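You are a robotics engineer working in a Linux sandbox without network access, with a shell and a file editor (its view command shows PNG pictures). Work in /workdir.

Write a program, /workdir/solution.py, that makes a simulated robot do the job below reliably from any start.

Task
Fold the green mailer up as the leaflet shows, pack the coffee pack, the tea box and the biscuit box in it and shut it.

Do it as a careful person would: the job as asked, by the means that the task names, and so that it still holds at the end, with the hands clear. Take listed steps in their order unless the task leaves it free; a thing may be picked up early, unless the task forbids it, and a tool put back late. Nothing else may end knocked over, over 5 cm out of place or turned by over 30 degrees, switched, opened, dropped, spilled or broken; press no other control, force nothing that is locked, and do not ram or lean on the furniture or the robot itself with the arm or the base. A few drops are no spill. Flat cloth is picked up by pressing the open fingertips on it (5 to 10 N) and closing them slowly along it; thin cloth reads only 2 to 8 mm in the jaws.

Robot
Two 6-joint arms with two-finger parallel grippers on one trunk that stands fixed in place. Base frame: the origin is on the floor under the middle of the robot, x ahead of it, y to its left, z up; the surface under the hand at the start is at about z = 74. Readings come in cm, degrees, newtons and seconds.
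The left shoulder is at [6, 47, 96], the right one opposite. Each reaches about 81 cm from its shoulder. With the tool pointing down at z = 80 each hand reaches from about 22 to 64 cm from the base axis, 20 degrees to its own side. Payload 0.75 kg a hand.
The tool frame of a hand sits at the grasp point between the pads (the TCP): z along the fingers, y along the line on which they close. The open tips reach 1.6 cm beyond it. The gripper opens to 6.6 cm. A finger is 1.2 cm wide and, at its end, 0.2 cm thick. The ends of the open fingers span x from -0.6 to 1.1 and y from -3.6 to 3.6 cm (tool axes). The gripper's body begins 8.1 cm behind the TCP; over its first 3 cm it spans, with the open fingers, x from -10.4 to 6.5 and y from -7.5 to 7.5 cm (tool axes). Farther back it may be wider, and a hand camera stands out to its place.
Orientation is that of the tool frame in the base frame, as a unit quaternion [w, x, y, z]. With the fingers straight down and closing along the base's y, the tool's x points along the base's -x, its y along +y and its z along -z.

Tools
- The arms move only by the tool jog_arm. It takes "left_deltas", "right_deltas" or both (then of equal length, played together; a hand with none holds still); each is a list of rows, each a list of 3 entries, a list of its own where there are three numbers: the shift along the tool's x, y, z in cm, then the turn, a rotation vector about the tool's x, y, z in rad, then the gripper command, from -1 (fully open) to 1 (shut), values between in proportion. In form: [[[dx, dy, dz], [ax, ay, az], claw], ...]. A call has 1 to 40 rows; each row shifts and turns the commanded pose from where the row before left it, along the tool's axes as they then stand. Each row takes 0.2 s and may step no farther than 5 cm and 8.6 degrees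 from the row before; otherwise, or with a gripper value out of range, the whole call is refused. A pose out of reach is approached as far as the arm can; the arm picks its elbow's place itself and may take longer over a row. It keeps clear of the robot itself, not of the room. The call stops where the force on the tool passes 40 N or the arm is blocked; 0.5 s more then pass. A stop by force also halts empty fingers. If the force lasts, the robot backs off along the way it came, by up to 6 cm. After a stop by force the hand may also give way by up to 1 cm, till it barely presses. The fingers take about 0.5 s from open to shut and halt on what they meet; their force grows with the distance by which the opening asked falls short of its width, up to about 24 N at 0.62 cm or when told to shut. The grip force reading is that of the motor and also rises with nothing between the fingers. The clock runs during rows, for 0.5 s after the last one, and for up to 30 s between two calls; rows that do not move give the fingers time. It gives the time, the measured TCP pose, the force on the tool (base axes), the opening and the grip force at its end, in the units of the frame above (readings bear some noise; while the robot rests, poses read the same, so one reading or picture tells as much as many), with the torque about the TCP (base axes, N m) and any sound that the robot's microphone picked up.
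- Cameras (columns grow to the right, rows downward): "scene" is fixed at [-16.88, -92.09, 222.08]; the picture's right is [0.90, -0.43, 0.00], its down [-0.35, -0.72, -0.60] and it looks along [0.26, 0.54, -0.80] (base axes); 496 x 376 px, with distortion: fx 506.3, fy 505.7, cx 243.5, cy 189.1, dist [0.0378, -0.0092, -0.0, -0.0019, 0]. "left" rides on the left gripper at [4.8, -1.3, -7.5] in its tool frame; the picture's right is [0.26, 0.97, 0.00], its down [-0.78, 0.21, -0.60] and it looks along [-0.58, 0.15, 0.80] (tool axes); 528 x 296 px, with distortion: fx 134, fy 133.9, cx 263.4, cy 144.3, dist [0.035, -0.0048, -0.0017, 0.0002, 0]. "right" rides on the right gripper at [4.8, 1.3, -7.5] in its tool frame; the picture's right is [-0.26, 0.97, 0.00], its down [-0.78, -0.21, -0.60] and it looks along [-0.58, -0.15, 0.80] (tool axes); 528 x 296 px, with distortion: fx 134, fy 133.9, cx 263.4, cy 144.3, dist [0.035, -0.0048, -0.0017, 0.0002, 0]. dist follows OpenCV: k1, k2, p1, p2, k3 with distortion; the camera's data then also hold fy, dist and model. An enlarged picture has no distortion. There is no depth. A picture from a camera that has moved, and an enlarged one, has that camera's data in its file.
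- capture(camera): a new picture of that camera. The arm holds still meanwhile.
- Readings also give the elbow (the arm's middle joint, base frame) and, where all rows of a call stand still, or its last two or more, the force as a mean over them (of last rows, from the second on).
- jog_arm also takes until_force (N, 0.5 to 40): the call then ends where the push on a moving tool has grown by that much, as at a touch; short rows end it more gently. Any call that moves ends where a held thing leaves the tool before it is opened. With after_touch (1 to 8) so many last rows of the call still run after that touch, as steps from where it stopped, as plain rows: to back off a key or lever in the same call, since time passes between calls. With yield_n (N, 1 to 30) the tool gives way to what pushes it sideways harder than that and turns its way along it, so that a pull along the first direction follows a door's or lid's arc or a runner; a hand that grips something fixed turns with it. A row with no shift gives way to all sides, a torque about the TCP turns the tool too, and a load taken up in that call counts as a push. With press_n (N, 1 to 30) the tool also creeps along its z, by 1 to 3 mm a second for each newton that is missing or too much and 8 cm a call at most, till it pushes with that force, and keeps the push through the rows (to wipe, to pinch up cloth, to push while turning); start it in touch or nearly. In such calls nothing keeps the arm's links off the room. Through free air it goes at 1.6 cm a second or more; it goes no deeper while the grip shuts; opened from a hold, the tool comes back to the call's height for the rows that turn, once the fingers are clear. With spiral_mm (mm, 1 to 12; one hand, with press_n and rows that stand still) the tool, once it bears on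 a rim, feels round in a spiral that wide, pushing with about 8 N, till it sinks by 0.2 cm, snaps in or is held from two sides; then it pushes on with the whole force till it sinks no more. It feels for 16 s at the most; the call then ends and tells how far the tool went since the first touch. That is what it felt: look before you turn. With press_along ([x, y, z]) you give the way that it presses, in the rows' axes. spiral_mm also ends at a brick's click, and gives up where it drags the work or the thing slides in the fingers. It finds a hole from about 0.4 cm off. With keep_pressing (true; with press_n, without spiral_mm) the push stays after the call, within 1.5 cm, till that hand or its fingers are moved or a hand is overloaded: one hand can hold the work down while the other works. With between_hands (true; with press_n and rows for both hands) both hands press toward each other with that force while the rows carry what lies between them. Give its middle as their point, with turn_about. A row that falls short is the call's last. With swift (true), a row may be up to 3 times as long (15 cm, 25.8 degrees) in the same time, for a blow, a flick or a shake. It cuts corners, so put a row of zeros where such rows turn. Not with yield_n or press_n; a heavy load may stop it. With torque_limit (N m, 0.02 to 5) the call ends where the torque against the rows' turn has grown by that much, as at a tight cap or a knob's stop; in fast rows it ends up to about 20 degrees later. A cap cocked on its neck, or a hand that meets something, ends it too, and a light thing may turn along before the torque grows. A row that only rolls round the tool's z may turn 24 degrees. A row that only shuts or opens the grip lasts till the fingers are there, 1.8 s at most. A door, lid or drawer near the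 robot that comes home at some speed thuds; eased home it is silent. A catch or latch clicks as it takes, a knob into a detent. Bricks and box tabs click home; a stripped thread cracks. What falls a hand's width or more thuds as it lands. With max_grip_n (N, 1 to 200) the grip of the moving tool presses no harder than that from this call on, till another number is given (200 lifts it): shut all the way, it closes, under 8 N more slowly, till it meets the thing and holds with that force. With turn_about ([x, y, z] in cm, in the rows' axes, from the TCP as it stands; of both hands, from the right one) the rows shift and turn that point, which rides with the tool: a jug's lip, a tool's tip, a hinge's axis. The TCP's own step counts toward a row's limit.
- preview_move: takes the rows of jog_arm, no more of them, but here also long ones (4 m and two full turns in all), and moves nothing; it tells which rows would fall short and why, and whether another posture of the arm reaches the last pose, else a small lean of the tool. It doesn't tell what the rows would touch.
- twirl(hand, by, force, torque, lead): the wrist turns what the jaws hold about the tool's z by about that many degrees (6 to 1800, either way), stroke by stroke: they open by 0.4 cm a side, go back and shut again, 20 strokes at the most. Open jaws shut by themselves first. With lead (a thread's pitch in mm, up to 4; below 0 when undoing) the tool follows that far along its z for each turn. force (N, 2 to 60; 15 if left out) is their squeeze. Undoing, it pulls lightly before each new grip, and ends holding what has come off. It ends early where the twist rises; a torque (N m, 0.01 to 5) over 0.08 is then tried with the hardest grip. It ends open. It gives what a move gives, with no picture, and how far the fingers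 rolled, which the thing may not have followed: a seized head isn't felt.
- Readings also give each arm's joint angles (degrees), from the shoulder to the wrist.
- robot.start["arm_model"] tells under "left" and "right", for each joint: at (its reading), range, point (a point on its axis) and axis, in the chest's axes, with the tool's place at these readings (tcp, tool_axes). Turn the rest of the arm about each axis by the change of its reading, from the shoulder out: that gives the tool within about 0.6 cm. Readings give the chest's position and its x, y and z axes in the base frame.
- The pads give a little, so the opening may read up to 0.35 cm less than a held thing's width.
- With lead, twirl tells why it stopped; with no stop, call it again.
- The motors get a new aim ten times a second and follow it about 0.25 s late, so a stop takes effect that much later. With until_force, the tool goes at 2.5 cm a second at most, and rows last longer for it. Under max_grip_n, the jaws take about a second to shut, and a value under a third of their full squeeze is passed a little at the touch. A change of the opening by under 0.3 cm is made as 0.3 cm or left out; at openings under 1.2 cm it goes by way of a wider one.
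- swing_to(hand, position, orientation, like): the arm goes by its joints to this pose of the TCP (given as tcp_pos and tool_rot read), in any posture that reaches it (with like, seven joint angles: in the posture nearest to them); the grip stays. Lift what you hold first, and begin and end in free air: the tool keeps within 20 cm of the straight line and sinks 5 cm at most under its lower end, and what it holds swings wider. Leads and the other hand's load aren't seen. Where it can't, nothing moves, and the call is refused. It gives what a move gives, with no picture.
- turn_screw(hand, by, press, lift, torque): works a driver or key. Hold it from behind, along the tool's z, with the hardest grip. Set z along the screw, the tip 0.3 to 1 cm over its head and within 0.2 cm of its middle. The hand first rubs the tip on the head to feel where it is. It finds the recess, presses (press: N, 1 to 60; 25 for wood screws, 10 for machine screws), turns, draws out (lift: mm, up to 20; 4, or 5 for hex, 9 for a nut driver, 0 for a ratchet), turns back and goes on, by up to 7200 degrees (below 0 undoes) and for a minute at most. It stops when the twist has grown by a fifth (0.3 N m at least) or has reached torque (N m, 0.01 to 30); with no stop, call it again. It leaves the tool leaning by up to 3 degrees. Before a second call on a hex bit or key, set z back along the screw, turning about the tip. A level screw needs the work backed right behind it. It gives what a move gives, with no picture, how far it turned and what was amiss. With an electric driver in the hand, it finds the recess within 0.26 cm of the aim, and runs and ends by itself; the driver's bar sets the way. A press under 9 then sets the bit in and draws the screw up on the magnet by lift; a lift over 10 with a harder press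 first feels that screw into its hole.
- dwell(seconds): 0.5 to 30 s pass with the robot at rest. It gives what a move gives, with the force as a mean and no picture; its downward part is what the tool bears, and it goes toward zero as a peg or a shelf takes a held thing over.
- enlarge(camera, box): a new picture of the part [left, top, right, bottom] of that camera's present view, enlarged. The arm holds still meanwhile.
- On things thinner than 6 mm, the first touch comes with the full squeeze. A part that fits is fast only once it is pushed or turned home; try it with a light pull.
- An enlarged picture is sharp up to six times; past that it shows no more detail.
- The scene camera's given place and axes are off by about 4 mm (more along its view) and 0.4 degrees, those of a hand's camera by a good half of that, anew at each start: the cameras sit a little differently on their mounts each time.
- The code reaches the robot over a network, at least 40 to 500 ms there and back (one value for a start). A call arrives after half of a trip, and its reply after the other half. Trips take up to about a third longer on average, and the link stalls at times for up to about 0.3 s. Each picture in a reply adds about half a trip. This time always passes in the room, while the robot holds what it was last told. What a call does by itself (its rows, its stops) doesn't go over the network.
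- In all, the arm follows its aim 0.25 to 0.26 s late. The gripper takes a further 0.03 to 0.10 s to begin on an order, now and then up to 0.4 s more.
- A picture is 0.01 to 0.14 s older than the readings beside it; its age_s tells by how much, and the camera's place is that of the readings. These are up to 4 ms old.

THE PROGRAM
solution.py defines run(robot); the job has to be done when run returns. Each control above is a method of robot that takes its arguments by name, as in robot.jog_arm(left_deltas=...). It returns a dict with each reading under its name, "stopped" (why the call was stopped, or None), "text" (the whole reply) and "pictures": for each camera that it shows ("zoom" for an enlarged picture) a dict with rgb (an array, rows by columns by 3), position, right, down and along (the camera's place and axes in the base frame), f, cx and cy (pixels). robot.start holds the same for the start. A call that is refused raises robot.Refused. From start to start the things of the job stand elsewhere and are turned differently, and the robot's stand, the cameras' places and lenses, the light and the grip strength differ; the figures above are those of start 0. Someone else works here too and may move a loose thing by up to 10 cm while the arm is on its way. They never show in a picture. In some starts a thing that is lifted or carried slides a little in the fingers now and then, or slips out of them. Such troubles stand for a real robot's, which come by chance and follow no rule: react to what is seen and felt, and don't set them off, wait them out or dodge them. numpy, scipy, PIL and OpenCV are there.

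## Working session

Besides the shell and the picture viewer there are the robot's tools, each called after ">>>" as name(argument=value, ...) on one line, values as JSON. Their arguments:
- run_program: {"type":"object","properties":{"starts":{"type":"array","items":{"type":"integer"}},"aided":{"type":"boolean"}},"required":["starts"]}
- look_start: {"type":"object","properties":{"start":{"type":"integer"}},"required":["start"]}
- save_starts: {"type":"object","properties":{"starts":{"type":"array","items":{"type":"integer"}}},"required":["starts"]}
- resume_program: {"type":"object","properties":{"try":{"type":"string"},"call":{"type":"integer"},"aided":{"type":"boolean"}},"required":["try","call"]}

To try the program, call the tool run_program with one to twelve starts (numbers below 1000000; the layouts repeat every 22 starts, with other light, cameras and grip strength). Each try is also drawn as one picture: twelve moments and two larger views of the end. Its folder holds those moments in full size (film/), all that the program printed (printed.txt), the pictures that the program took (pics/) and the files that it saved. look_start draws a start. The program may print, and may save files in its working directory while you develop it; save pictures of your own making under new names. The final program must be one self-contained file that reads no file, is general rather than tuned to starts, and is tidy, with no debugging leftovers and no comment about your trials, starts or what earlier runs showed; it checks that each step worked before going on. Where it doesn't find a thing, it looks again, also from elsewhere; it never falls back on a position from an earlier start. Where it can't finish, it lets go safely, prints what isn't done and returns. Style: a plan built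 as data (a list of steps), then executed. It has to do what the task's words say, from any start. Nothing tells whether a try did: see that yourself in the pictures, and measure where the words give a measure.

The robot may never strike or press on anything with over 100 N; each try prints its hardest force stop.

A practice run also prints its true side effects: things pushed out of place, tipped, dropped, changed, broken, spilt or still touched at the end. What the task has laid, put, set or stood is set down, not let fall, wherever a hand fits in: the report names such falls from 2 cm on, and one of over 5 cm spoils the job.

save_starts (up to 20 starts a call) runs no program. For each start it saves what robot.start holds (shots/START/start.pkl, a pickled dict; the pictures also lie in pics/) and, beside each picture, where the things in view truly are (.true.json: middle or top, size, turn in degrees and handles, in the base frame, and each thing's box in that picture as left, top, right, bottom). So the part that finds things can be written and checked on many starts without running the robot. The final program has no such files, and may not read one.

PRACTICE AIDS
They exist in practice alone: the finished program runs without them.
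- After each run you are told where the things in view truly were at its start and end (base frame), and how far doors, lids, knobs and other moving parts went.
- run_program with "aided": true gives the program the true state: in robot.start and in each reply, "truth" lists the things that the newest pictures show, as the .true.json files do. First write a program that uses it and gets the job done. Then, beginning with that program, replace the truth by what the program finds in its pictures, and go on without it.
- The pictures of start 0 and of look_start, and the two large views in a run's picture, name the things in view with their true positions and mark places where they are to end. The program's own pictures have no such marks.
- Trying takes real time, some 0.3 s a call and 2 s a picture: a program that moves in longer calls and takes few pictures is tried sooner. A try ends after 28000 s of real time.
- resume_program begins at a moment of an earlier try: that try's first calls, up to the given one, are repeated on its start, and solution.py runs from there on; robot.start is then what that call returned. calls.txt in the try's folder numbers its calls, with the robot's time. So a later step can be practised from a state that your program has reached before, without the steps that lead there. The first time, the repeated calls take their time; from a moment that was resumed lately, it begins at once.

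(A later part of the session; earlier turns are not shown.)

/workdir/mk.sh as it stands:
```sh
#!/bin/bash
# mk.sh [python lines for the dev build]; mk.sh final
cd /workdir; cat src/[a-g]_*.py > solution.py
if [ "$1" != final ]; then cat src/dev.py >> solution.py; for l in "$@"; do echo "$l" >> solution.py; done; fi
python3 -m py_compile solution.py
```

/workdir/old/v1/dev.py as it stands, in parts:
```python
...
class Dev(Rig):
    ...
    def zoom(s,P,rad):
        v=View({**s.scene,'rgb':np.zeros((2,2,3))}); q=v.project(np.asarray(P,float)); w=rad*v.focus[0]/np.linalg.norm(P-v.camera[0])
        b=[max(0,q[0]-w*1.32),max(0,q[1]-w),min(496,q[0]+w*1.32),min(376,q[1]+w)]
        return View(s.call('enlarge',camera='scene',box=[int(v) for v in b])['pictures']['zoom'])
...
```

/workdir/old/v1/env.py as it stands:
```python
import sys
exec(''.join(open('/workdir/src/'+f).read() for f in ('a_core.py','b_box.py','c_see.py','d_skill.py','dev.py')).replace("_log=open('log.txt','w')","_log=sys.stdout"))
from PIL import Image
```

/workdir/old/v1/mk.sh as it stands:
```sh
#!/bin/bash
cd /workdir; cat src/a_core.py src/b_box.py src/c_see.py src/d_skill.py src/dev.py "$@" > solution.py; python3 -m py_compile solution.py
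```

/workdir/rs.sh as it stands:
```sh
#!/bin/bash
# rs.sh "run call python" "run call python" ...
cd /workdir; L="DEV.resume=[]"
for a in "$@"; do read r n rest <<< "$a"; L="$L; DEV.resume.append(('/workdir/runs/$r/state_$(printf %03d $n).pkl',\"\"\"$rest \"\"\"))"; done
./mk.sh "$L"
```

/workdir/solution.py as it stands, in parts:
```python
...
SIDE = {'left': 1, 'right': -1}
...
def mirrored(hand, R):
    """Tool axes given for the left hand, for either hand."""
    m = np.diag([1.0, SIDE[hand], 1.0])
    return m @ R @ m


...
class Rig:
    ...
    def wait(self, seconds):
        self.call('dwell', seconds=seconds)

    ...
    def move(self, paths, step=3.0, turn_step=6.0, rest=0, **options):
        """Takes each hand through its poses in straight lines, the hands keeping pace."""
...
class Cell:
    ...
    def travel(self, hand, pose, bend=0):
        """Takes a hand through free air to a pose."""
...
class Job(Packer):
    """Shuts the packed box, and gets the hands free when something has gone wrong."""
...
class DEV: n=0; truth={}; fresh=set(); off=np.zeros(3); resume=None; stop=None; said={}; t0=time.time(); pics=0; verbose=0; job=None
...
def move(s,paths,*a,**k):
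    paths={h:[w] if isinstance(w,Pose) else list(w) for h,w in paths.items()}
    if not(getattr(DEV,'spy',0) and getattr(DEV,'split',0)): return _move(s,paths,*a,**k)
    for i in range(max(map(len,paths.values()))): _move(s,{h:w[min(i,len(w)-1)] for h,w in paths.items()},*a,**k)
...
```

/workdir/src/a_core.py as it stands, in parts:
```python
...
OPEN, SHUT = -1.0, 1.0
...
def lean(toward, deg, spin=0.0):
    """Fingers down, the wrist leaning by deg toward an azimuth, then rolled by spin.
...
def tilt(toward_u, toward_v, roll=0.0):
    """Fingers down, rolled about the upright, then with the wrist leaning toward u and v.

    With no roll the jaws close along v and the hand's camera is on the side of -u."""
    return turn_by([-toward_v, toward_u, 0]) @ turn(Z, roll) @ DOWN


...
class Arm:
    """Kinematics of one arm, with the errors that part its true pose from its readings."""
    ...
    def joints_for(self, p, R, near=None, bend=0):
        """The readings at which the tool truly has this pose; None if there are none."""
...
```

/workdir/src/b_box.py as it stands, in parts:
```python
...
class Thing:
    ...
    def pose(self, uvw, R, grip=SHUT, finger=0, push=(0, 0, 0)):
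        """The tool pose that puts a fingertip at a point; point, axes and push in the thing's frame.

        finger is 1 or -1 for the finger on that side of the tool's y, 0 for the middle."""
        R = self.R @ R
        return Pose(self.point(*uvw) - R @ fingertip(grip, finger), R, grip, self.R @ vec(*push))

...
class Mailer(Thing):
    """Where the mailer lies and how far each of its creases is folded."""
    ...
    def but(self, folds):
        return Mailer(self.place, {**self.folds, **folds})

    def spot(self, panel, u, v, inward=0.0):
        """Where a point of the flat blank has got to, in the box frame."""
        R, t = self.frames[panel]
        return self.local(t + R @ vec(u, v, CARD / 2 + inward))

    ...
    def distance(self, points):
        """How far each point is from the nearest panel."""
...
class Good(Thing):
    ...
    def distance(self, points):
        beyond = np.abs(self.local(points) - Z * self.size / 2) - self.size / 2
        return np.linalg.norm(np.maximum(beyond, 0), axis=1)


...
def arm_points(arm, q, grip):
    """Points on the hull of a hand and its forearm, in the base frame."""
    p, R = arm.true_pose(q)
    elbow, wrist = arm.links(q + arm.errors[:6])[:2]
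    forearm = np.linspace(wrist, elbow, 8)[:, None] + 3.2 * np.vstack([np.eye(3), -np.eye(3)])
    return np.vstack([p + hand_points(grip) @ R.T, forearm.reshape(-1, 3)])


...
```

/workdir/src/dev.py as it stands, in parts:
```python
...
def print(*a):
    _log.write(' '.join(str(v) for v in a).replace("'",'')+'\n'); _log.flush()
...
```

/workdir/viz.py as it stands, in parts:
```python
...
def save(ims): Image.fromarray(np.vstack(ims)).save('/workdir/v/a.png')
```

```bash
cd /workdir && cat src/c_see.py
```

```text
# ---------------------------------------------------------------- pictures

def hues(rgb):
    """Redness, blueness and brightness of a picture, as logarithms that are zero for the table."""
    r, g, b = np.moveaxis(rgb[::4, ::4], -1, 0)
    beige = rgb[::4, ::4][(b > 0.6 * r) & (b < r) & (r > 0.93 * g) & (r < 1.25 * g) & (g > 60)]
    table = np.median(beige / beige[:, 1:2], 0) * np.percentile(beige[:, 1], 70) if len(beige) else vec(170, 160, 145)
    red, green, blue = np.moveaxis(np.log((cv2.GaussianBlur(rgb, (0, 0), 0.7) + 10) / (table + 10)), -1, 0)
    return red - green, blue - green, green


def is_green(rgb):
    return rgb[..., 1] - np.maximum(rgb[..., 0], rgb[..., 2]) > 0.11 * (rgb[..., 1] + 12)


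def blobs(mask):
    """The mask without its specks, each of its patches filled up to its hull."""
    mask = cv2.morphologyEx(np.uint8(mask), cv2.MORPH_OPEN, np.ones((3, 3)))
    mask = cv2.morphologyEx(mask, cv2.MORPH_CLOSE, np.ones((5, 5)))
    for outline in cv2.findContours(mask, cv2.RETR_EXTERNAL, cv2.CHAIN_APPROX_SIMPLE)[0]:
        cv2.fillConvexPoly(mask, cv2.convexHull(outline), 1)
    return mask > 0


def sort_colours(rgb):
    """For each pixel, whether it shows the mailer, one of its cut edges, one of the goods, or something pale."""
    red, blue, light = hues(rgb)
    green = is_green(rgb) & (red < -0.13) & (light > -2.2)
    yellow = blobs((blue < -0.35) & (blue < -2.2 * red) & (red > -0.08)) & ~green
    scarlet = blobs((red > 0.38) & (blue > -0.3 * red)) & ~green & ~yellow
    fringed = cv2.dilate(np.uint8(yellow | scarlet), np.ones((3, 3))) > 0
    brown = blobs((red > 0.075 - 0.015 * light) & (blue > -2.2 * red) & ~fringed) & ~green & ~fringed
    pale = (light > -0.85) & ~(green | yellow | scarlet)
    bare = pale & (np.abs(red) < 0.1) & (np.abs(blue + 0.04) < 0.17) & ~brown
    tint = np.where(light > -1.7, np.clip(red, -0.35, 0), -0.35).astype(np.float32)
    cut = np.clip(cv2.morphologyEx(tint, cv2.MORPH_TOPHAT, np.ones((7, 7))) / 0.15 - 0.3, 0, 1)
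    cut *= cv2.blur(np.float32(green), (9, 9)) > 0.3
    masks = {'mailer': green, 'tea box': yellow, 'biscuit box': scarlet, 'coffee pack': brown,
             'pale': pale, 'bare': bare, 'cut': cut}
    return {name: np.float32(mask) for name, mask in masks.items()}


class View:
    """A picture, freed of distortion, with the place and axes (right, down, along) of its camera."""

    def __init__(self, picture, arm=None, q=None):
        self.focus = vec(picture['f'], picture.get('fy', picture['f']))
        self.centre = vec(picture['cx'], picture['cy'])
        self.rgb = np.asarray(picture['rgb'], np.float32)
        if picture.get('dist') is not None:
            lens = np.vstack([np.column_stack([np.diag(self.focus), self.centre]), Z])
            self.rgb = cv2.undistort(self.rgb, lens, np.array(picture['dist'], float))
        self.shows = sort_colours(self.rgb)
        self.given = (np.array(picture['position'], float),
                      np.column_stack([picture[k] for k in ('right', 'down', 'along')]).astype(float))
        self.arm, self.q, self.camera = arm, q, self.given
        if arm:
            p, R = arm.read_pose(q)
            self.mount = R.T @ (self.given[0] - p), R.T @ self.given[1]
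            self.correct(arm.errors)

    def correct(self, errors):
        """Puts the camera where it truly is, by the errors of its arm or, if it is fixed, by its own."""
        if self.arm:
            p, R = self.arm.true_pose(self.q, errors)
            self.camera = p + R @ (self.mount[0] + errors[14:17]), R @ turn_by(errors[11:14]) @ self.mount[1]
        else:
            self.camera = self.given[0] + errors[:3], turn_by(errors[3:]) @ self.given[1]
        return self

    def project(self, points):
        d = (points - self.camera[0]) @ self.camera[1]
        return d[..., :2] / np.maximum(d[..., 2:], 1e-3) * self.focus + self.centre

    def colours(self, pixels):
        """Colours at pixel positions; black outside the picture."""
        at = [pixels[..., 1], pixels[..., 0]]
        return np.stack([map_coordinates(self.rgb[..., c], at, order=1) for c in range(3)], -1)

    def rays(self):
        rows, columns = np.indices(self.rgb.shape[:2])
        rays = np.dstack([(np.dstack([columns, rows]) - self.centre) / self.focus, np.ones(rows.shape)])
        return rays @ self.camera[1].T / np.linalg.norm(rays, axis=2, keepdims=True)

    def evidence(self, thing):
        """For each pixel, how far it speaks for a thing (up to 1) or against it (-1).

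        Seen from above, glare can make the goods as pale as the table; in the box all that is pale is glare.
        Patches that reach beyond the table do not count."""
        shows = self.shows
        if thing.name == 'mailer':
            return shows['mailer'] - shows['bare']
        origin, rays = self.camera[0], self.rays()
        ground = origin + rays * (TABLE - origin[2]) / np.minimum(rays[..., 2:], -1e-3)
        patches = cv2.connectedComponents(np.uint8(shows[thing.name]))[1]
        outside = np.isin(patches, patches[(np.abs(ground[..., :2] - (40, 0)) > (45, 64)).any(2)])
        others = ['mailer', 'tea box', 'biscuit box'] + ['coffee pack'] * (thing.name != 'biscuit box')
        steep = rays[..., 2] < -cos(28)
        against = np.max([shows['bare'] * np.where(steep, 0.2, 1), *(shows[name] for name in others)], 0)
        if thing.base:
            against = np.where(shows['pale'], -0.5, against)
        return np.where(patches > 0, ~outside, -against).astype(np.float32)

    def cover(self, thing):
        """Mask of the pixels that a thing would cover."""
        mask = np.zeros(self.rgb.shape[:2], np.uint8)
        for face in thing.faces():
            d = (face - self.camera[0]) @ self.camera[1]
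            ahead = d[:, 2] > 1
            if not ahead.all():
                cut = ahead != np.roll(ahead, -1)
                a, b = d[cut], np.roll(d, -1, 0)[cut]
                d = np.vstack([d[ahead], a + (b - a) * (1 - a[:, 2:]) / (b - a)[:, 2:]])
            if len(d):
                pixels = np.int32(16 * (d[:, :2] / d[:, 2:] * self.focus + self.centre))
                cv2.fillConvexPoly(mask, cv2.convexHull(pixels), 1, shift=4)
        return mask

    def pixel_size(self, thing):
        return np.linalg.norm(thing.origin - self.camera[0]) / self.focus[0]


def agreement(views, thing):
    """A function that tells by how many square cm the pictures bear out a guess at this thing."""
    pictures = [(view, view.evidence(thing), view.pixel_size(thing) ** 2) for view in views]

    def score(guess):
        masks = [view.cover(guess) for view, _, _ in pictures]
        return sum(cv2.mean(evidence, mask)[0] * cv2.countNonZero(mask) * area
                   for (_, evidence, area), mask in zip(pictures, masks))
    return score


def likeness(views, thing):
    """From 0 to 1, how well the outline of a thing fits the pictures; 0 if they hardly show it."""
    right = wrong = 0.0
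    for view in views:
        evidence, mask, size = view.evidence(thing), view.cover(thing), view.pixel_size(thing)
        gap = cv2.distanceTransform(1 - mask, cv2.DIST_L2, 3) * size
        right += (evidence[mask > 0] > 0).sum() * size ** 2
        wrong += ((evidence[(gap > 0) & (gap < 2.5)] == 1).sum() - evidence[mask > 0].clip(max=0).sum()) * size ** 2
    return right / (right + wrong) if right > 12 else 0.0


def climb(score, x, moves, scales):
    """Goes uphill by ever smaller moves."""
    best = score(x)
    for scale in scales:
        start = None
        while start is not x:
            start = x
            for move in (sign * scale * np.asarray(m) for m in moves for sign in (1, -1)):
                while (there := score(x + move)) > best + 1e-3:
                    x, best = x + move, there
    return x, best


def search(views, thing, xs, ys, yaws):
    """The thing at that one of all the given places which the pictures bear out best."""
    rng = np.random.default_rng(0)
    faces = thing.at((0, 0, 0)).faces()
    sizes = np.array([np.sort(np.ptp(face, axis=0))[1:].prod() for face in faces])
    points = np.vstack([rng.dirichlet(np.full(len(face), 0.3), count) @ face
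                        for face, count in zip(faces, np.int32(min(260 / sizes.sum(), 1) * sizes) + 1)])
    shifts = np.array(list(product(xs, ys, [0])), float)
    scores = np.zeros((len(yaws), len(shifts)))
    for view in views:
        evidence = np.pad(view.evidence(thing), 1)
        for i, yaw in enumerate(yaws):
            pixels = view.project(points @ turn(Z, yaw).T + shifts[:, None])
            column, row = np.int32(np.clip(pixels + 1.5, 0, np.array(evidence.shape[::-1]) - 1)).T
            scores[i] += evidence[row, column].sum(0)
    guesses = [thing.at((*shifts[j, :2], yaw)) for j, yaw in zip(scores.argmax(1), yaws)]
    return max(guesses, key=agreement(views, guesses[scores.max(1).argmax()]))


def fit_good(views, good):
    """Fits the place of one of the goods to pictures."""
    score = agreement(views, good)
    return good.at(climb(lambda x: score(good.at(x)), good.place, np.diag([1, 1, 10.0]), (1, 0.4, 0.15, 0.06))[0])


# ---------------------------------------------------------------- the mailer's edges

EDGE_SPACING = 0.5


def panel_edges():
    """Points along the panels' outlines: panel number, place, outward direction, and whether no crease is there."""
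    samples = []
    for i, (name, panel) in enumerate(PANELS.items()):
        middle = panel.outline.mean(0)
        joined = [HULLS[other] for other in PANELS if other == panel.parent or PANELS[other].parent == name]
        for a, b in zip(panel.outline, np.roll(panel.outline, -1, 0)):
            out = unit([b[1] - a[1], a[0] - b[0]])
            out *= np.sign(out @ (a - middle))
            count = max(1, int(np.linalg.norm(b - a) / EDGE_SPACING))
            for at in a + (b - a) * (np.arange(count)[:, None] + 0.5) / count:
                samples.append((i, (*at, 0), (*out, 0), min((hull @ (*at, 1)).max() for hull in joined) > 0.1))
    return map(np.array, zip(*samples))


EDGE_PANEL, EDGE_AT, EDGE_OUT, EDGE_CUT = panel_edges()
Match = namedtuple('Match', 'panel at pixel normal')


def placed(mailer, panel, at):
    """Points of the flat blank, carried along by their panels."""
    turns, shifts = map(np.array, zip(*mailer.frames.values()))
    return np.einsum('nij,nj->ni', turns[panel], at) + shifts[panel]


def meets_card(mailer, origin, rays):
    """Whether each ray meets a panel."""
    meets = np.zeros(len(rays), bool)
    for name, (R, t) in mailer.frames.items():
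        o, d, hull = (origin - t) @ R, rays @ R, HULLS[name]
        s = (CARD / 2 - o[2]) / np.where(np.abs(d[:, 2]) < 1e-9, 1e-9, d[:, 2])
        meets |= (s > 0) & (((o[:2] + s[:, None] * d[:, :2]) @ hull[:, :2].T + hull[:, 2]).max(1) < 0.1)
    return meets


def silhouette(view, mailer):
    """The edge points that stand out against the room: panel, place, pixel and outward normal."""
    origin, axes = view.camera
    middle = EDGE_AT + Z * CARD / 2
    points = placed(mailer, EDGE_PANEL, middle)
    out, along, up = (placed(mailer, EDGE_PANEL, middle + d) - points for d in (EDGE_OUT, np.cross(EDGE_OUT, Z), Z))
    rays = points - origin
    far = np.linalg.norm(rays, axis=1, keepdims=True)
    beside = np.cross(along, rays)
    beside *= np.sign((beside * out).sum(1, keepdims=True)) / np.linalg.norm(beside, axis=1, keepdims=True)
    free = rays @ axes[:, 2] > 0.4 * far[:, 0]
    for gap in (0.25, 0.25 + 2.5 * far / view.focus[0]):
        free &= ~meets_card(mailer, origin, rays + beside * gap)
    face = np.sign((beside * up).sum(1, keepdims=True)) * CARD / 2
    points, at = (points + face * up)[free], (middle + face * Z)[free]
    pixel = view.project(points)
    run = view.project(points + 0.05 * along[free]) - pixel
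    normal = run[:, ::-1] * (1, -1) / (np.linalg.norm(run, axis=1, keepdims=True) + 1e-9)
    normal *= np.sign(((view.project(points + 0.05 * beside[free]) - pixel) * normal).sum(1, keepdims=True))
    return Match(EDGE_PANEL[free], at, pixel, normal)


def match_edges(view, mailer, reach):
    """Finds where the green ends within so many pixels of the mailer's silhouette."""
    guess = silhouette(view, mailer)
    steps = np.arange(-reach - 3, reach + 3.01, 0.5)
    colours = view.colours(guess.pixel[:, None] + steps[None, :, None] * guess.normal[:, None])
    found, offsets = [], []
    for i, (g, c) in enumerate(zip(is_green(colours), colours)):
        ends = [k for k in np.flatnonzero(g[:-1] & ~g[1:]) if 6 <= k < len(g) - 7
                and g[k - 5:k].all() and not g[k + 2:k + 7].any() and c[k + 6].sum() > 1.25 * c[k - 5].sum()]
        if ends:
            k = min(ends, key=lambda k: abs(steps[k]))
            rise = c[k + 6] - c[k - 5]
            share = np.clip((c[k - 5:k + 7] - c[k - 5]) @ rise / (rise @ rise), 0, 1)
            found.append(i)
            offsets.append(steps[k + 6] - 0.5 * (share.sum() - 0.5))
    panel, at, pixel, normal = (a[np.array(found, int)] for a in guess)
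    return Match(panel, at, pixel + normal * np.reshape(offsets, (-1, 1)), normal)


def misfits(views, matches, mailer, scale):
    """How many pixels each matched edge point is off, with the weight of the large errors cut down."""
    errors = np.concatenate([((view.project(placed(mailer, m.panel, m.at)) - m.pixel) * m.normal).sum(1)
                             for view, m in zip(views, matches)])
    return np.sign(errors) * scale * np.sqrt(np.log1p((0.5 * errors / scale) ** 2))


def settle(views, start, spread, apply, reaches):
    """Fits numbers, known to lie near start, to the mailer's edges; apply makes a mailer of them."""
    def residuals(x):
        return np.r_[misfits(views, matches, apply(x), max(reach / 6, 0.3)), (x - start) / spread]

    x = start
    for reach in reaches:
        mailer = apply(x)
        matches = [match_edges(view, mailer, reach) for view in views]
        x = least_squares(residuals, x, method='lm', max_nfev=8 * len(x), xtol=1e-4, ftol=1e-4).x
    return x


def calibrate(arms, views, blank):
    """Fits both arms' errors and the blank's place to the hands' pictures of the flat blank."""
    def apply(x):
        arms['left'].errors, arms['right'].errors = np.split(x[3:], 2)
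        for view in views:
            view.correct(view.arm.errors)
        return blank.at(x[:3])

    start, spread = np.r_[blank.place, np.zeros(34)], np.r_[3, 3, 5, Arm.SPREAD, Arm.SPREAD]
    return apply(settle(views, start, spread, apply, (24, 18, 12, 6, 3, 2)))


def calibrate_scene(view, blank):
    """The errors of the fixed camera's place and turn, from its picture of the blank."""
    def apply(x):
        view.correct(x)
        return blank

    return settle([view], np.zeros(6), vec(0.6, 0.6, 0.6, 0.5, 0.5, 0.5), apply, (16, 8, 4, 2))


def cut_edge_support(views, mailer):
    """A function that tells how many cm of a guess's cut edges run along the tan lines in the pictures."""
    lines = [cv2.GaussianBlur(cv2.dilate(view.shows['cut'], np.ones((3, 3))), (0, 0), 0.25 / view.pixel_size(mailer))
             for view in views]

    def score(guess):
        points = placed(guess, EDGE_PANEL[EDGE_CUT], EDGE_AT[EDGE_CUT] + Z * CARD / 2)
        return EDGE_SPACING * sum(map_coordinates(line, view.project(points).T[::-1], order=1).sum()
                                  for view, line in zip(views, lines))
    return score


def fit_mailer(views, expected, before, locked):
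    """Fits the mailer's place, and those of its folds that are creased but not locked, to pictures.

    What they don't show stays as expected; what was to change may be anywhere on its way."""
    names = [name for name in FOLDS if name not in locked and (expected.folds[name] or before.folds[name])]
    start, old = (np.r_[box.place, [box.folds[name] for name in names]] for box in (expected, before))
    slack = np.r_[1, 1, 4, np.full(len(names), 6.0)] + np.abs(start - old) / 3
    basis = dict(zip(['x', 'y', 'yaw'] + names, np.diag([1, 1, 3] + [8.0] * len(names))))
    moves = list(basis.values())
    pairs = [basis[a] - basis[b] for a, b in zip(names, names[1:]) if (PANELS[a].axis == PANELS[b].axis).all()]
    areas, lines = agreement(views, expected), cut_edge_support(views, expected)

    def apply(x):
        return Mailer(x[:3], {**expected.folds, **dict(zip(names, x[3:]))})

    def score(x):
        guess = apply(x)
        return areas(guess) + lines(guess) - 3 * np.log1p(((x - start) / slack) ** 2).sum()

    def sweep(x):
        for i in range(3, len(x)):
            angles = np.arange(min(start[i], old[i]) - 32, max(start[i], old[i]) + 33, 8)
            x = max([x] + [np.r_[x[:i], angle, x[i + 1:]] for angle in angles], key=score)
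        return x

    firsts = np.linspace(start, old, 3 if np.abs(start - old).max() > 2 else 1)
    firsts = [*firsts, *(climb(score, x, moves[:3], [1])[0] for x in firsts)]
    x = max((climb(score, sweep(x), moves, [1]) for x in firsts), key=lambda found: found[1])[0]
    x = climb(score, sweep(x), moves + pairs, (1, 0.4))[0]
    return apply(settle(views, x, np.r_[1, 1, 3, np.full(len(names), 3.0)], apply, (5, 3, 2)))
```

```bash
cd /workdir && ls; ls v | head -50; ls runs | tail -12; cat sub.py; cut -c1-220 runs/064_start5/log.txt | tail -70
```

```text
__pycache__
cf.py
dry.py
e.py
e_bw.py
eg.py
env.py
ev.py
fr3.py
gd.py
last.sh
lg.sh
lib.py
lk.py
lz.py
mk.sh
mont.py
o1.txt
o2.txt
old
pics
plan.py
rs.sh
runs
shots
show.sh
solution.py
src
st.py
start0
sub.py
t1.py
t2.py
t3.py
v
viz.py
x1.py
a.png
cal1.pkl
m.png
rect_raw.png
059_start5
060_start5
061_start5
062_start5
063_start5
064_start0
064_start1
064_start5
065_start1
066_start5
067_start1
068_start1
def sub(f,a,b,n=1):
    f={'a':'a_core','b':'b_box','c':'c_see','d':'d_skill','e':'e_fold','f':'f_pack','g':'g_plan','v':'dev'}[f]; f=f'/workdir/src/{f}.py'
    s=open(f).read(); assert a in s,(f,a); open(f,'w').write(s.replace(a,b) if n==0 else s.replace(a,b,n))
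def between(f,a,b,new):
    f={'a':'a_core','b':'b_box','c':'c_see','d':'d_skill','e':'e_fold','f':'f_pack','g':'g_plan','v':'dev'}[f]; f=f'/workdir/src/{f}.py'
    s=open(f).read(); i=s.index(a); j=s.index(b,i+1) if b else len(s); open(f,'w').write(s[:i]+new+s[j:])
   look #446 [ 41.7  -2.7 -12.4]  err [-0.11 -0.08  0.3 ] [0.99, 0.98, 0.96]  LFE=92 RBE=92/86
[446] curl the left side  t=1053
   look #462 [ 41.6  -2.9 -12.7]  err [-0.25 -0.09  0.02] [0.98, 0.96, 0.95]  BW=76/83 LID=10/-0 LOW=51/(50) LIW=32 RBE=95/86 RW=30/23
[462] roll and lock the left side  t=1092
   TEXT 468 [heard: click, click]
   look #481 [ 41.7  -2.8 -12.5]  err [-0.23 -0.12  0.22] [0.98, 0.97, 0.97]  BW=86/88 LOW=89/(90) LIW=91 RBE=95/86
[481] lean the lid back  t=1138
   look #490 [ 41.8  -2.8 -12.6]  err [-0.11 -0.09  0.03] [0.97, 0.97, 0.94]  LID=-32/(-29) RBE=94/86
[490] curl the right side  t=1172
   look #505 [41.9 -1.5 11.5]  err [-0.04 -0.07  0.13] [0.96, 0.97, 0.93] 
   look #521 [42.  -1.4 12.9]  err [-0.1  -0.16  0.55] [0.95, 0.97, 0.93]  RIW=15/22
[521] curl the right side  t=1244
   look #531 [42.  -1.3 12.5]  err [-0.09 -0.09  0.2 ] [0.95, 0.96, 0.92]  ROW=51/(90) RIW=34/32
[531] roll and lock the right side  t=1272
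   TEXT 543 [heard: click, click]
   look #550 [42.  -1.4 12.9]  err [-0.06 -0.22  0.56] [0.96, 0.98, 0.92]  RIW=90
[550] set the tray straight  t=1314
   look #558 [40.   0.6 -0. ]  err [-0.07 -0.18  0.63] [0.97, 0.97, 0.94] 
   look #571 [40.3  0.3 -0.3]  err [-0.   -0.17  0.36] [0.98, 0.97, 0.96, 0.97, 0.93] 
[571] pack the tea box  t=1351
   good #576 tea 2 [ 46.4  39.5 179.1] 0.97 err [ 0.33 -0.03 -0.23] 
   good #578 tea 1 [ 46.3  39.5 180.3] 0.92 err [ 0.24 -0.03  0.97] 
   good #589 tea 1 in [0.4  3.94] -0 0.97 err [ 0.02 -0.13 -0.14] 
[589] push the tea box to its wall  t=1387
   good #597 tea 1 in [0.53 6.28] 0 0.99 err [ 0.07 -0.09  1.46] 
[597] pack the biscuit box  t=1406
   good #601 bis 2 [ 30.3 -39.  180. ] 0.75 err [-0.26  0.01  0.67] 
   good #603 bis 1 [ 30.2 -39.  180. ] 0.99 err [-0.35  0.01  0.67] 
   good #614 bis 1 in [ 0.15 -3.56] 1 0.98 err [-0.17 -0.13  1.56] 
[614] push the biscuit box to its wall  t=1439
   good #622 bis 1 in [ 0.22 -6.05] 0 1.0 err [-0.21 -0.02 -0.34] 
[622] pack the coffee pack  t=1458
   good #626 cof 2 [ 32.3  39.2 176. ] 0.81 err [ 0.31  0.06 -3.33] 
   good #628 cof 1 [ 32.2  39.5 175. ] 0.9 err [ 0.22  0.34 -4.33] 
   good #639 cof 1 in [0.54 0.52] 2 0.98 err [-0.06 -0.15  0.36] 
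[639] crease the flap  t=1493
   look #650 [40.2  0.4 -0.5]  err [-0.05 -0.12  0.13] [0.98, 0.96, 0.91] 
   look #672 [40.2  0.3 -0.8]  err [-0.08 -0.07 -0.14] [0.98, 0.96, 0.97, 0.96, 0.94]  FLAP=56
[672] fold the wings in  t=1570
   TEXT 673 ["left hand out of reach, approached as far as the arm can: row 16 (row 16: the arm cant take that pose from this posture; short by 1.1 cm and 3.0 degrees)"]
   off #673 l tip [27.49 39.67 18.19] d [14.61 21.08  0.64] F [-8.  1.  1.] gap 6.61
   look #701 [51.4  0.1 -0.2]  err [-0.23 -0.2   0.47] [0.97, 0.93, 0.98, 0.96, 0.97]  LID=38 LW=82/87 RW=86
[701] draw the box near  t=1660
   look #717 [37.4 -2.9 -6.1]  err [-0.18 -0.09  0.53] [0.97, 0.92, 0.98, 0.96, 0.97] 
[717] tuck the flap in  t=1701
   look #734 [36.  -2.1 -9. ]  err [-0.26 -0.1   0.64] [0.99, 0.97, 0.99, 0.96, 0.96]  LID=51 FLAP=61/66
[734] tuck the flap in  t=1738
   look #751 [ 34.9  -1.6 -11.6]  err [-0.25 -0.05  0.04] [0.98, 0.94, 0.99, 0.96, 0.95]  LID=62 FLAP=103
[751] press the lid shut  t=1775
   off #755 l tip [-2.39 -0.16  9.82] d [ 1.38 -0.1   3.08] F [ 0.  6. 37.] gap 0.0
   look #766 [34.  -1.2 -9.4]  err [-0.16 -0.05  0.26] [0.98, 0.96, 0.98, 0.95, 0.95]  LID=69
[766] press the lid shut  t=1827
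   off #770 l tip [-2.51 -0.31  9.95] d [ 1.27 -0.24  3.21] F [-3. 11. 34.] gap 0.0
   look #781 [33.2 -0.7 -6.9]  err [-0.13 -0.02  0.77] [0.98, 0.96, 0.99, 0.96, 0.95] 
[781] press the lid shut  t=1879
   off #785 l tip [-2.46 -0.43  9.87] d [ 1.33 -0.36  3.13] F [ 1.  6. 37.] gap 0.0
   look #796 [32.3 -0.3 -6.5]  err [-0.2  -0.02  0.21] [0.98, 0.95, 0.99, 0.95, 0.95] 
[796] press the lid shut  t=1930
   STOP 800 stopped in row 18 (left hand): the force on the tool passed its limit at 41 N (t
press the lid shut: an arm was stopped: stopped in row 18 (left hand): the force on the tool passed its limit at 41 N (the readings are from after the stop); the commanded pose is now the measured one
   look #813 [32.2  0.2 -7.1]  err [-0.22 -0.02  0.54] [0.98, 0.96, 0.98, 0.94, 0.95] 
[813] press the lid shut  t=1969
   STOP 817 stopped in row 16 (left hand): the force on the tool passed its limit at 40 N (t
press the lid shut: an arm was stopped: stopped in row 16 (left hand): the force on the tool passed its limit at 40 N (the readings are from after the stop); the commanded pose is now the measured one
   look #830 [32.1  0.7 -8. ]  err [-0.16 -0.04  0.67] [0.98, 0.95, 0.98, 0.95, 0.95] 
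[830] press the lid shut  t=2008
   off #834 l tip [-2.46 -0.53  9.88] d [ 1.31 -0.46  3.14] F [ 0.  8. 39.] gap 0.0
   look #845 [31.2  1.2 -7.4]  err [-0.14  0.01  0.24] [0.98, 0.96, 0.96, 0.95, 0.95] 
UNDONE press the lid shut
calls 848 pics 256 real 1785 cpu 296
```

View /workdir/start0/pics/000_scene.png

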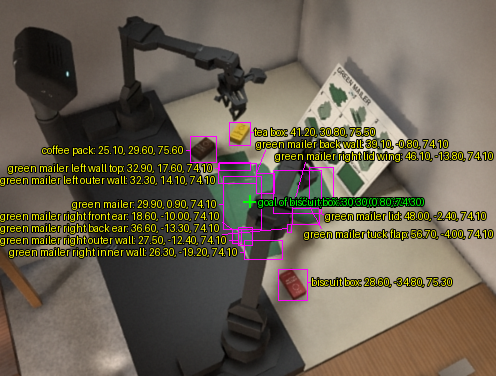

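```bash
cd /workdir && ls pics | head -30; ls runs | head -20; ls runs/002* runs/002*/pics | head -40; ls old
```

```text
002_start10
003_start5
004_start5
005_start5
006_start5
007_start5
008_start5
009_start5
010_start5
011_start5
012_start5
013_start5
014_start5
015_start5
016_start5
017_start5
018_start5
019_start5
020_start5
021_start5
runs/002_start10:
calls.txt
film
film.png
pics
printed.txt
solution.py

runs/002_start10/pics:
000_left.json
000_left.png
000_right.json
000_right.png
000_scene.json
000_scene.png
004_scene.json
004_scene.png
005_zoom.json
005_zoom.png
006_zoom.json
006_zoom.png
007_zoom.json
007_zoom.png
008_zoom.json
008_zoom.png
009_zoom.json
009_zoom.png
010_zoom.json
010_zoom.png
011_zoom.json
011_zoom.png
012_zoom.json
012_zoom.png
013_zoom.json
013_zoom.png
014_zoom.json
014_zoom.png
cal1.py
cal2.py
fr1.py
fr2.py
fr3.py
geo0.py
kin.py
lay.py
lib.py
model.py
rect.py
sil.py
top.py
v1
viz.py
```

```bash
cd /workdir && python3 -c "
from PIL import Image
import glob
fs=sorted(glob.glob('runs/002_start10/pics/*zoom.png'))
ims=[Image.open(f) for f in fs]
print([i.size for i in ims])
W=400
m=Image.new('RGB',(W*5,300*2))
for k,i in enumerate(ims[:10]):
    i=i.copy(); i.thumbnail((W,300)); m.paste(i,((k%5)*W,(k//5)*300))
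m.save('v/a.png')"; ls runs/001* 2>/dev/null
```

```text
[(496, 375), (496, 375), (496, 375), (496, 375), (496, 375), (496, 375), (496, 375), (496, 375), (496, 375), (496, 375)]
```

View /workdir/v/a.png

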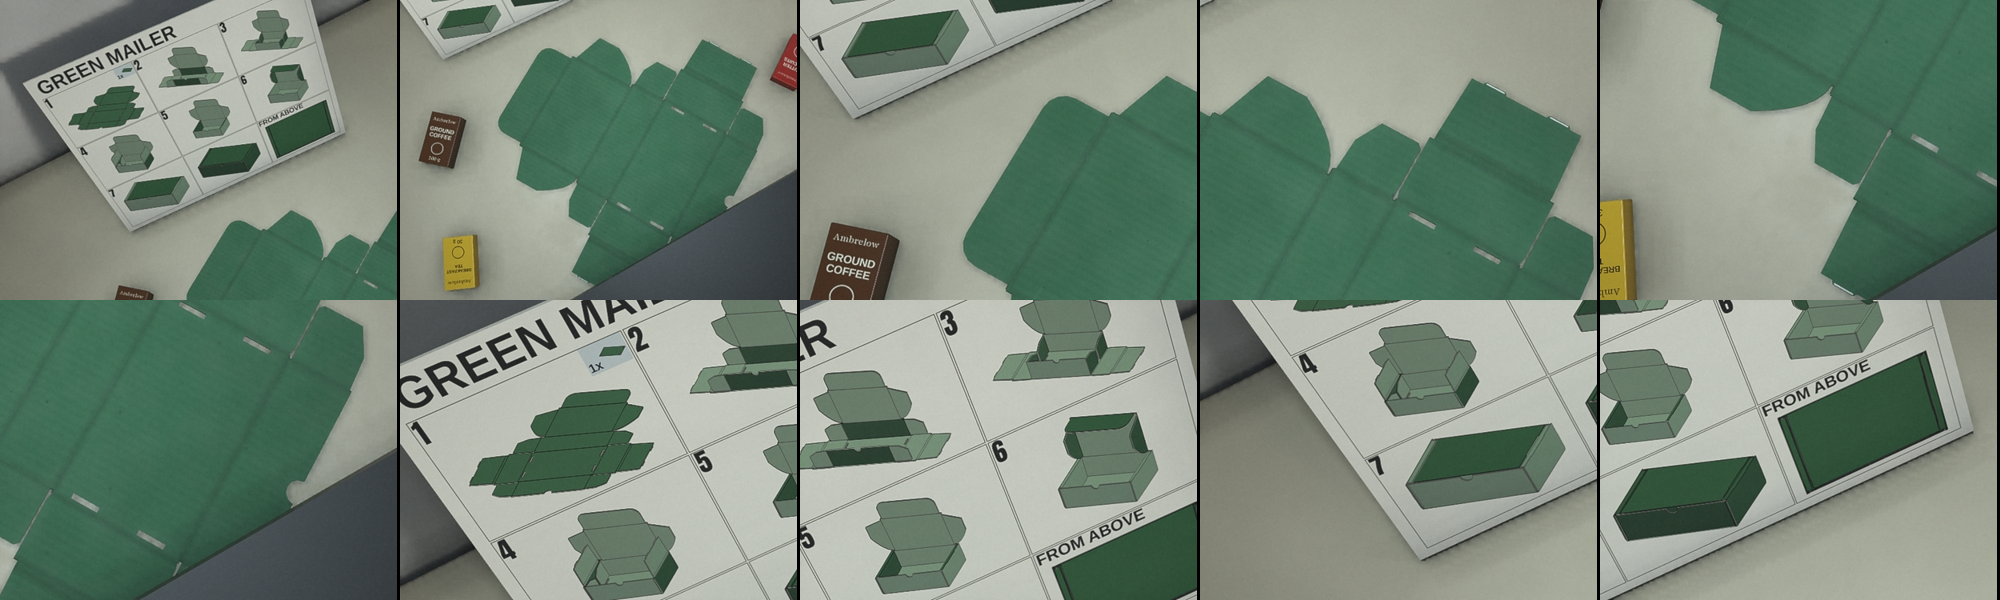

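```bash
cd /workdir && cut -c1-200 runs/064_start1/log.txt | sed -n '/raise the back wall/,$p' | grep -v "off #" | head -70; echo; cut -c1-200 runs/067_start1/log.txt
```

```text
[141] raise the back wall  t=279
   look #174 [30.8 -2.3 -0.5]  err [ 0.06 -0.06  0.55] [0.98, 0.98, 0.98, 0.98, 0.96]  BW=94/(154) LBE=-7/-27! RBE=-28
[174] push the blank outward  t=382
   look #190 [43.2 -2.1  0.8]  err [ 0.04 -0.01 -0.15] [0.99, 0.99, 0.99, 0.99, 0.98] 
[190] lift the front wall  t=412
   look #212 [43.6 -1.4  0.6]  err [ 0.01 -0.07  0.67] [1.0, 0.98, 0.99, 0.99, 0.98]  FW=4 BW=84
[212] lift the front wall  t=466
   STOP 220 stopped in row 4 (left hand): the force on the tool passed its limit at 48 N (th
   look #237 [44.6 -1.7  1.5]  err [-0.   -0.02  0.55] [1.0, 0.98, 0.99, 0.99, 0.99]  FW=15
[237] raise the front wall  t=525
   route #246 left 3 2.8 1.4 2.5 [32. 19. 85. 15. 67. 29.]
   look #255 [44.8 -1.8  1.8]  err [ 0.01 -0.04 -0.17] [1.0, 0.98, 0.99, 0.99, 0.98]  FW=78
[255] fold the right back ear in  t=586
   look #267 [41.6 -1.6 11.7]  err [ 0.04  0.01 -0.25] [0.99, 0.98, 0.98]  FW=92/90
   look #276 [41.6 -1.7 11.8]  err [-0.01 -0.02 -0.08] [0.99, 0.99, 0.98]  BW=77 RBE=88
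[276] fold the right front ear in  t=648
   look #285 [41.6 -1.6 11.8]  err [ 0.03 -0.01 -0.1 ] [0.99, 0.99, 0.98]  RFE=96/90
[285] fold the left back ear in  t=685
   look #300 [ 41.8  -2.5 -11.6]  err [0.01 0.04 0.48] [0.99, 0.98, 0.94]  LBE=-24/(-22) RFE=96/90
   look #309 [ 41.8  -2.5 -11.7]  err [0.01 0.04 0.34] [0.99, 0.99, 0.94]  LBE=91 RFE=96/90
[309] fold the left front ear in  t=748
   look #318 [ 41.8  -2.6 -11.8]  err [ 0.02 -0.01  0.25] [0.99, 0.99, 0.94]  LFE=96/92 RFE=96/90
[318] curl the left side  t=784
   look #334 [ 41.9  -2.8 -13.1]  err [ 0.03 -0.04 -0.05] [0.99, 0.98, 0.94]  LOW=51/(50) LIW=34 RFE=95/90
[334] roll and lock the left side  t=825
   look #353 [ 41.9  -2.6 -12.5]  err [-0.02  0.05  0.61] [0.99, 0.98, 0.93]  BW=84 LIW=49/51 RFE=95/90
[353] roll and lock the left side  t=872
   look #372 [ 41.8  -2.5 -12.1]  err [-0.01  0.02  0.  ] [0.99, 0.98, 0.93] 
[372] roll and lock the left side  t=918
   look #391 [ 41.7  -2.4 -11.7]  err [0.03 0.11 0.4 ] [0.99, 0.98, 0.92] 
[391] roll and lock the left side  t=964
   look #410 [ 41.8  -2.6 -12.2]  err [-0.02  0.07 -0.17] [0.99, 0.98, 0.93] 
[410] roll and lock the left side  t=1010
   look #429 [ 41.8  -2.6 -12.4]  err [-0.11  0.14  0.65] [0.99, 0.98, 0.92] 
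[429] roll and lock the left side  t=1055
   look #448 [ 41.8  -2.7 -12.8]  err [-0.05  0.07  0.29] [0.99, 0.98, 0.93] 
UNDONE roll and lock the left side
calls 454 pics 125 real 1106 cpu 191

from uns/064_start1/state_334.pkl
[334] roll and lock the left side  t=825
    #335 jog l [-3.  15.9 14.9] d[-0.1 -0.1  0.2] F[ 8. -0. -3.] g6.6 | LFE=92 LOW=50 LWT=31 LIW=35 RBE=87 BW=78 RFE=90 FW=90 RW=26 LBE=91 M [-0.   0.   0.1] 
    #337 jog l [-3.2 15.9  7.6] d[-0.3 -0.1 -0.1] F[ 2. -0.  2.] g6.6 |  M [-0.   0.   0.1] 
    #339 jog l [-2.8 13.9  6.3] d[ 0.1 -0.1  0.1] F[-6.  2.  4.] g6.6 | LOW=53 LWT=37 LIW=39 M [-0.   0.   0.1] 
    #341 jog l [-2.7  8.7  6.3] d[ 0.1 -0.   0.1] F[-6.  4.  3.] g6.6 | LOW=87 LWT=32 LIW=36 M [-0.   0.   0.1] 
    #343 jog l [-2.5  9.1  5.6] d[ 0.2 -0.1  0.1] F[-1.  0.  3.] g4.9 | LWT=42 LIW=42 M [ 0.1 -0.1 -0.9] 
    #345 jog l [-2.5  9.1  5. ] d[ 0.1 -0.2  0.2] F[-1.  1.  1.] g3.56 | LOW=90 LWT=59 LIW=56 LBE=96 M [ 0.1 -0.1 -0.9] 
   STOP 347 stopped in row 3 (left hand): the held thing left the tool; the commanded pose i
    #347 jog l [-2.5  9.4  4.7] d[-0.  -0.1  0.6] F[ 0. -0.  0.] g3.01 | LOW=88 LWT=54 LIW=77 LBE=89 M [ 0.1 -0.1 -0.9] 
    #349 jog l [-2.5  9.4  4.4] d[-0.  -0.   0.2] F[ 2. -2. 11.] g2.7 r [-6.1 -3.4  3.8] d[ 0.  -0.1  0. ] F[1. 5. 9.] g0.19 | LIW=91 M [ 0.1 -0.1 -0.9] 
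    #351 jog l [-2.5  9.2  3.3] d[-0.1 -0.2  0.1] F[-4.  2. 10.] g2.67 | LIW=101 M [ 0.1 -0.1  0.1] 
    #353 jog l [-2.4  9.2  2.1] d[-0.  -0.2  0. ] F[-6.  4.  6.] g2.48 | LIW=109 BW=80 M [ 0.1 -0.1  0.1] 
   STOP 355 stopped in row 2 (left hand): the held thing left the tool; the commanded pose i
    #355 jog l [-2.3  9.4  1.8] d[-0.  -0.1  0.2] F[-2.  2.  0.] g1.89 | LFE=90 LOW=90 LIW=113 M [ 0.1 -0.1 -0.9] 
    #357 jog l [-2.5  9.5  1.5] d[-0.1 -0.1 -0.1] F[-6.  6.  4.] g1.8 r [-6.1 -3.4  3.8] d[ 0.  -0.1  0. ] F[-1. -4. 11.] g0.19 |  M [ 0.1 -0.1  0.1] 
    #359 jog l [-2.4 10.   1.5] d[-0.1 -0.1 -0.1] F[ 7. -7. -4.] g0.81 | LWT=58 LIW=121 M [ 0.1 -0.1 -0.9] 
    #361 jog l [-2.5 10.   1.5] d[-0.2 -0.  -0.1] F[ 1. -3. -6.] g0.87 |  M [ 0.1 -0.1  0.1] 
    #363 jog l [-2.7 10.1  1. ] d[-0.4  0.1 -0.6] F[ 6. -6. 20.] g0.87 | LWT=61 LIW=119 BW=82 M [-0.   0.   0.1] 
    #365 jog l [-2.5 10.1  1.2] d[-0.2  0.1 -0.4] F[-2.  1. -8.] g0.87 |  M [ 0.2  0.  -0.9] 1
    #367 jog l [-2.1  9.9  1.6] d[ 0.2 -0.1  0. ] F[-0. -1. -3.] g2.98 | LWT=52 LIW=113 M [0.1 0.  0.1] 
    #369 jog l [-2.   9.8  1.8] d[ 0.2 -0.2  0.2] F[ 0. -2. -4.] g2.98 |  M [0.1 0.  0.1] 
    #371 jog l [-2.1 10.   9.9] d[ 0.2  0.  -0.1] F[-1.  0. -4.] g2.98 | LOW=52 LWT=32 LIW=70 M [0.1 0.1 0.1] 
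    #373 jog l [-2.1  9.8 11. ] d[-0.1  0.1 -0. ] F[ 8. -7. -2.] g0.0 |  M [0.1 0.1 0.1] 
    #375 swi |  M [0.1 0.1 0.1] 
    #377 jog l [-2.2  9.9  7.9] d[-0.2  0.2 -0.1] F[ 1. -0.  3.] g0.0 | LIW=75 M [0.1 0.1 0.1] 
    #379 jog l [-2.3  9.6  6.7] d[-0.3 -0.1 -0. ] F[-2. -2. 14.] g0.0 | LWT=36 LIW=82 LBE=96 M [0.1 0.1 0.1] 
    #381 jog l [-2.3  9.4  6.6] d[-0.3 -0.3 -0.1] F[ 6. -7. 24.] g0.0 | LOW=55 LBE=100 M [0.1 0.1 0.1] 
    #383 jog l [-1.8  9.5  7.2] d[ 0.2 -0.2  0.5] F[-2.  1. -4.] g0.0 | LBE=91 M [0.1 0.1 0.1] 
    #385 jog l [-2.1  9.7 12. ] d[-0.1  0.   0. ] F[-1.  0. -3.] g0.0 | LOW=52 LWT=32 LIW=70 M [0.1 0.1 0.1] 
   look #391 [ 42.   -2.6 -12.5]  err [-0.03  0.06  0.52] [0.99, 0.98, 0.92]  BW=84 LIW=48/51 RFE=95/90
UNDONE roll and lock the left side
calls 392 pics 30 real 84 cpu 7
```

```bash
cd /workdir && cat env.py | head -30; cat > /tmp/r.py <<'E'
exec(open('/workdir/env.py').read())
A=Arm('left')
for place in [(42,-2,-12),(42,-2,12)]:
  box=Mailer(place,{'back wall':80,'front wall':90})
  for ln in [lean(80,62,0),lean(90,50,0),lean(97,50,15),lean(70,45,0),lean(60,35,0),lean(90,62,0),tilt(15,35,0),tilt(20,40,20)]:
    o=[]
    for ang,v in ((68,18),(68,7),(90,7),(110,7)):
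        b=box.but({'back wall':ang}); p=b.pose(b.spot('lid',14.5,v,-.3),ln)
        q=A.joints_for(p.p,p.R)
        o.append('--' if q is None else f'{np.minimum(q-A.LOW,A.HIGH-q).min():.0f}/{b.distance(arm_points(A,q,SHUT)[2:]).min():.1f}')
    print(place,ln[:,2].round(2),o)
E
python3 /tmp/r.py
```

```text
import sys,glob,json
exec(''.join(open(f).read() for f in sorted(glob.glob('/workdir/src/[a-g]_*.py'))+['/workdir/src/dev.py']).replace("_log=open('log.txt','w')","_log=sys.stdout"))
from PIL import Image

def views_of(m):
    out=[]
    for n,arm,cam,pic,q in m:
        v=View(pic); v.camera=cam; v.hand=arm; v.n=n; v.q=q; out.append(v)
    return out
COL={'mailer':(0,200,0),'tea box':(255,255,0),'biscuit box':(255,0,0),'coffee pack':(130,60,0),'bare':(200,200,200),'cut':(255,0,255)}
def classes(v):
    im=np.zeros(v.rgb.shape,np.uint8)
    for k,c in COL.items(): im[v.shows[k]>0.3]=c
    return im
def draw(v,things,scale=2,base=None):
    im=cv2.resize(np.uint8(np.clip(v.rgb,0,255)) if base is None else base,None,fx=scale,fy=scale,interpolation=cv2.INTER_CUBIC if base is None else cv2.INTER_NEAREST)
    for t,c in things:
        if isinstance(t,Good):
            C=t.corners(); segs=[(C[i],C[j]) for i in range(8) for j in range(i) if bin(i^j).count('1')==1]
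        else: segs=[(a,b) for f in t.faces() for a,b in zip(f,np.roll(f,-1,0))]
        for a,b in segs:
            P=np.linspace(a,b,6); P=P[(P-v.camera[0])@v.camera[1][:,2]>1]
            if len(P)>1: cv2.polylines(im,[np.int32(np.clip((v.project(P)+.5)*scale-.5,-1e4,1e4)*16)],False,c,1,cv2.LINE_AA,4)
    return im
def sheet(ims,cols,f='/workdir/v/a.png'):
    h=max(i.shape[0] for i in ims); w=max(i.shape[1] for i in ims); S=np.zeros((h*((len(ims)+cols-1)//cols),w*cols,3),np.uint8)
    for k,i in enumerate(ims): S[k//cols*h:k//cols*h+i.shape[0],k%cols*w:k%cols*w+i.shape[1]]=i
    Image.fromarray(S).save(f)
from builtins import print
(42, -2, -12) [-0.15 -0.87 -0.47] ['0/4.9', '--', '5/0.5', '11/0.0']
(42, -2, -12) [-0.   -0.77 -0.64] ['13/4.5', '7/0.0', '15/0.3', '20/0.0']
(42, -2, -12) [ 0.09 -0.76 -0.64] ['17/4.4', '12/0.1', '19/0.0', '24/0.4']
(42, -2, -12) [-0.24 -0.66 -0.71] ['--', '--', '--', '9/0.4']
(42, -2, -12) [-0.29 -0.5  -0.82] ['--', '--', '--', '2/0.4']
(42, -2, -12) [-0.   -0.88 -0.47] ['9/5.1', '5/0.1', '13/0.3', '17/0.0']
(42, -2, -12) [-0.24 -0.57 -0.79] ['--', '--', '--', '7/0.4']
(42, -2, -12) [-0.31 -0.63 -0.71] ['--', '--', '--', '2/0.3']
(42, -2, 12) [-0.15 -0.87 -0.47] ['29/4.9', '21/0.4', '26/0.5', '28/0.0']
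(42, -2, 12) [-0.   -0.77 -0.64] ['37/4.5', '28/0.0', '32/0.3', '34/0.0']
(42, -2, 12) [ 0.09 -0.76 -0.64] ['32/4.4', '30/0.1', '34/0.0', '35/0.4']
(42, -2, 12) [-0.24 -0.66 -0.71] ['31/3.8', '20/0.4', '25/0.1', '28/0.4']
(42, -2, 12) [-0.29 -0.5  -0.82] ['29/3.0', '16/0.2', '22/0.1', '25/0.4']
(42, -2, 12) [-0.   -0.88 -0.47] ['32/5.1', '25/0.1', '29/0.3', '31/0.0']
(42, -2, 12) [-0.24 -0.57 -0.79] ['31/4.0', '19/0.4', '24/0.0', '27/0.4']
(42, -2, 12) [-0.31 -0.63 -0.71] ['28/4.0', '17/0.3', '22/0.1', '25/0.3']
```

```bash
cd /workdir && cat > x1.py <<'E'
def nudge(s,hand):
    def at(angle,v=7,gap=0.3):
        box=s.box.but({'back wall':angle,'lid':0}); return box.pose(box.spot('back wall',12,v*SIDE[hand],-gap),mirrored(hand,lean(97,50,15)))
    s.travel(hand,at(62,20)); s.rig.move({hand:at(62)})
    for a in (92,102,110):
        s.rig.move({hand:at(a)},step=1); s.rig.wait(3); s.rig.move({hand:at(66)},step=1); s.rig.wait(10); s.rig.wait(20)
    s.rig.move({hand:at(62,20)})
_roll=Job.roll_side
def roll(s,hand,place): DEV.split=0; nudge(s,hand); DEV.split=1; _roll(s,hand,place)
Job.roll_side=roll
E
./rs.sh "064_start1 334 DEV.watch=['roll'];TRIES=1;DEV.stop='lean';DEV.fine=1"; cat x1.py >> solution.py
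```

```text
(no output)
```

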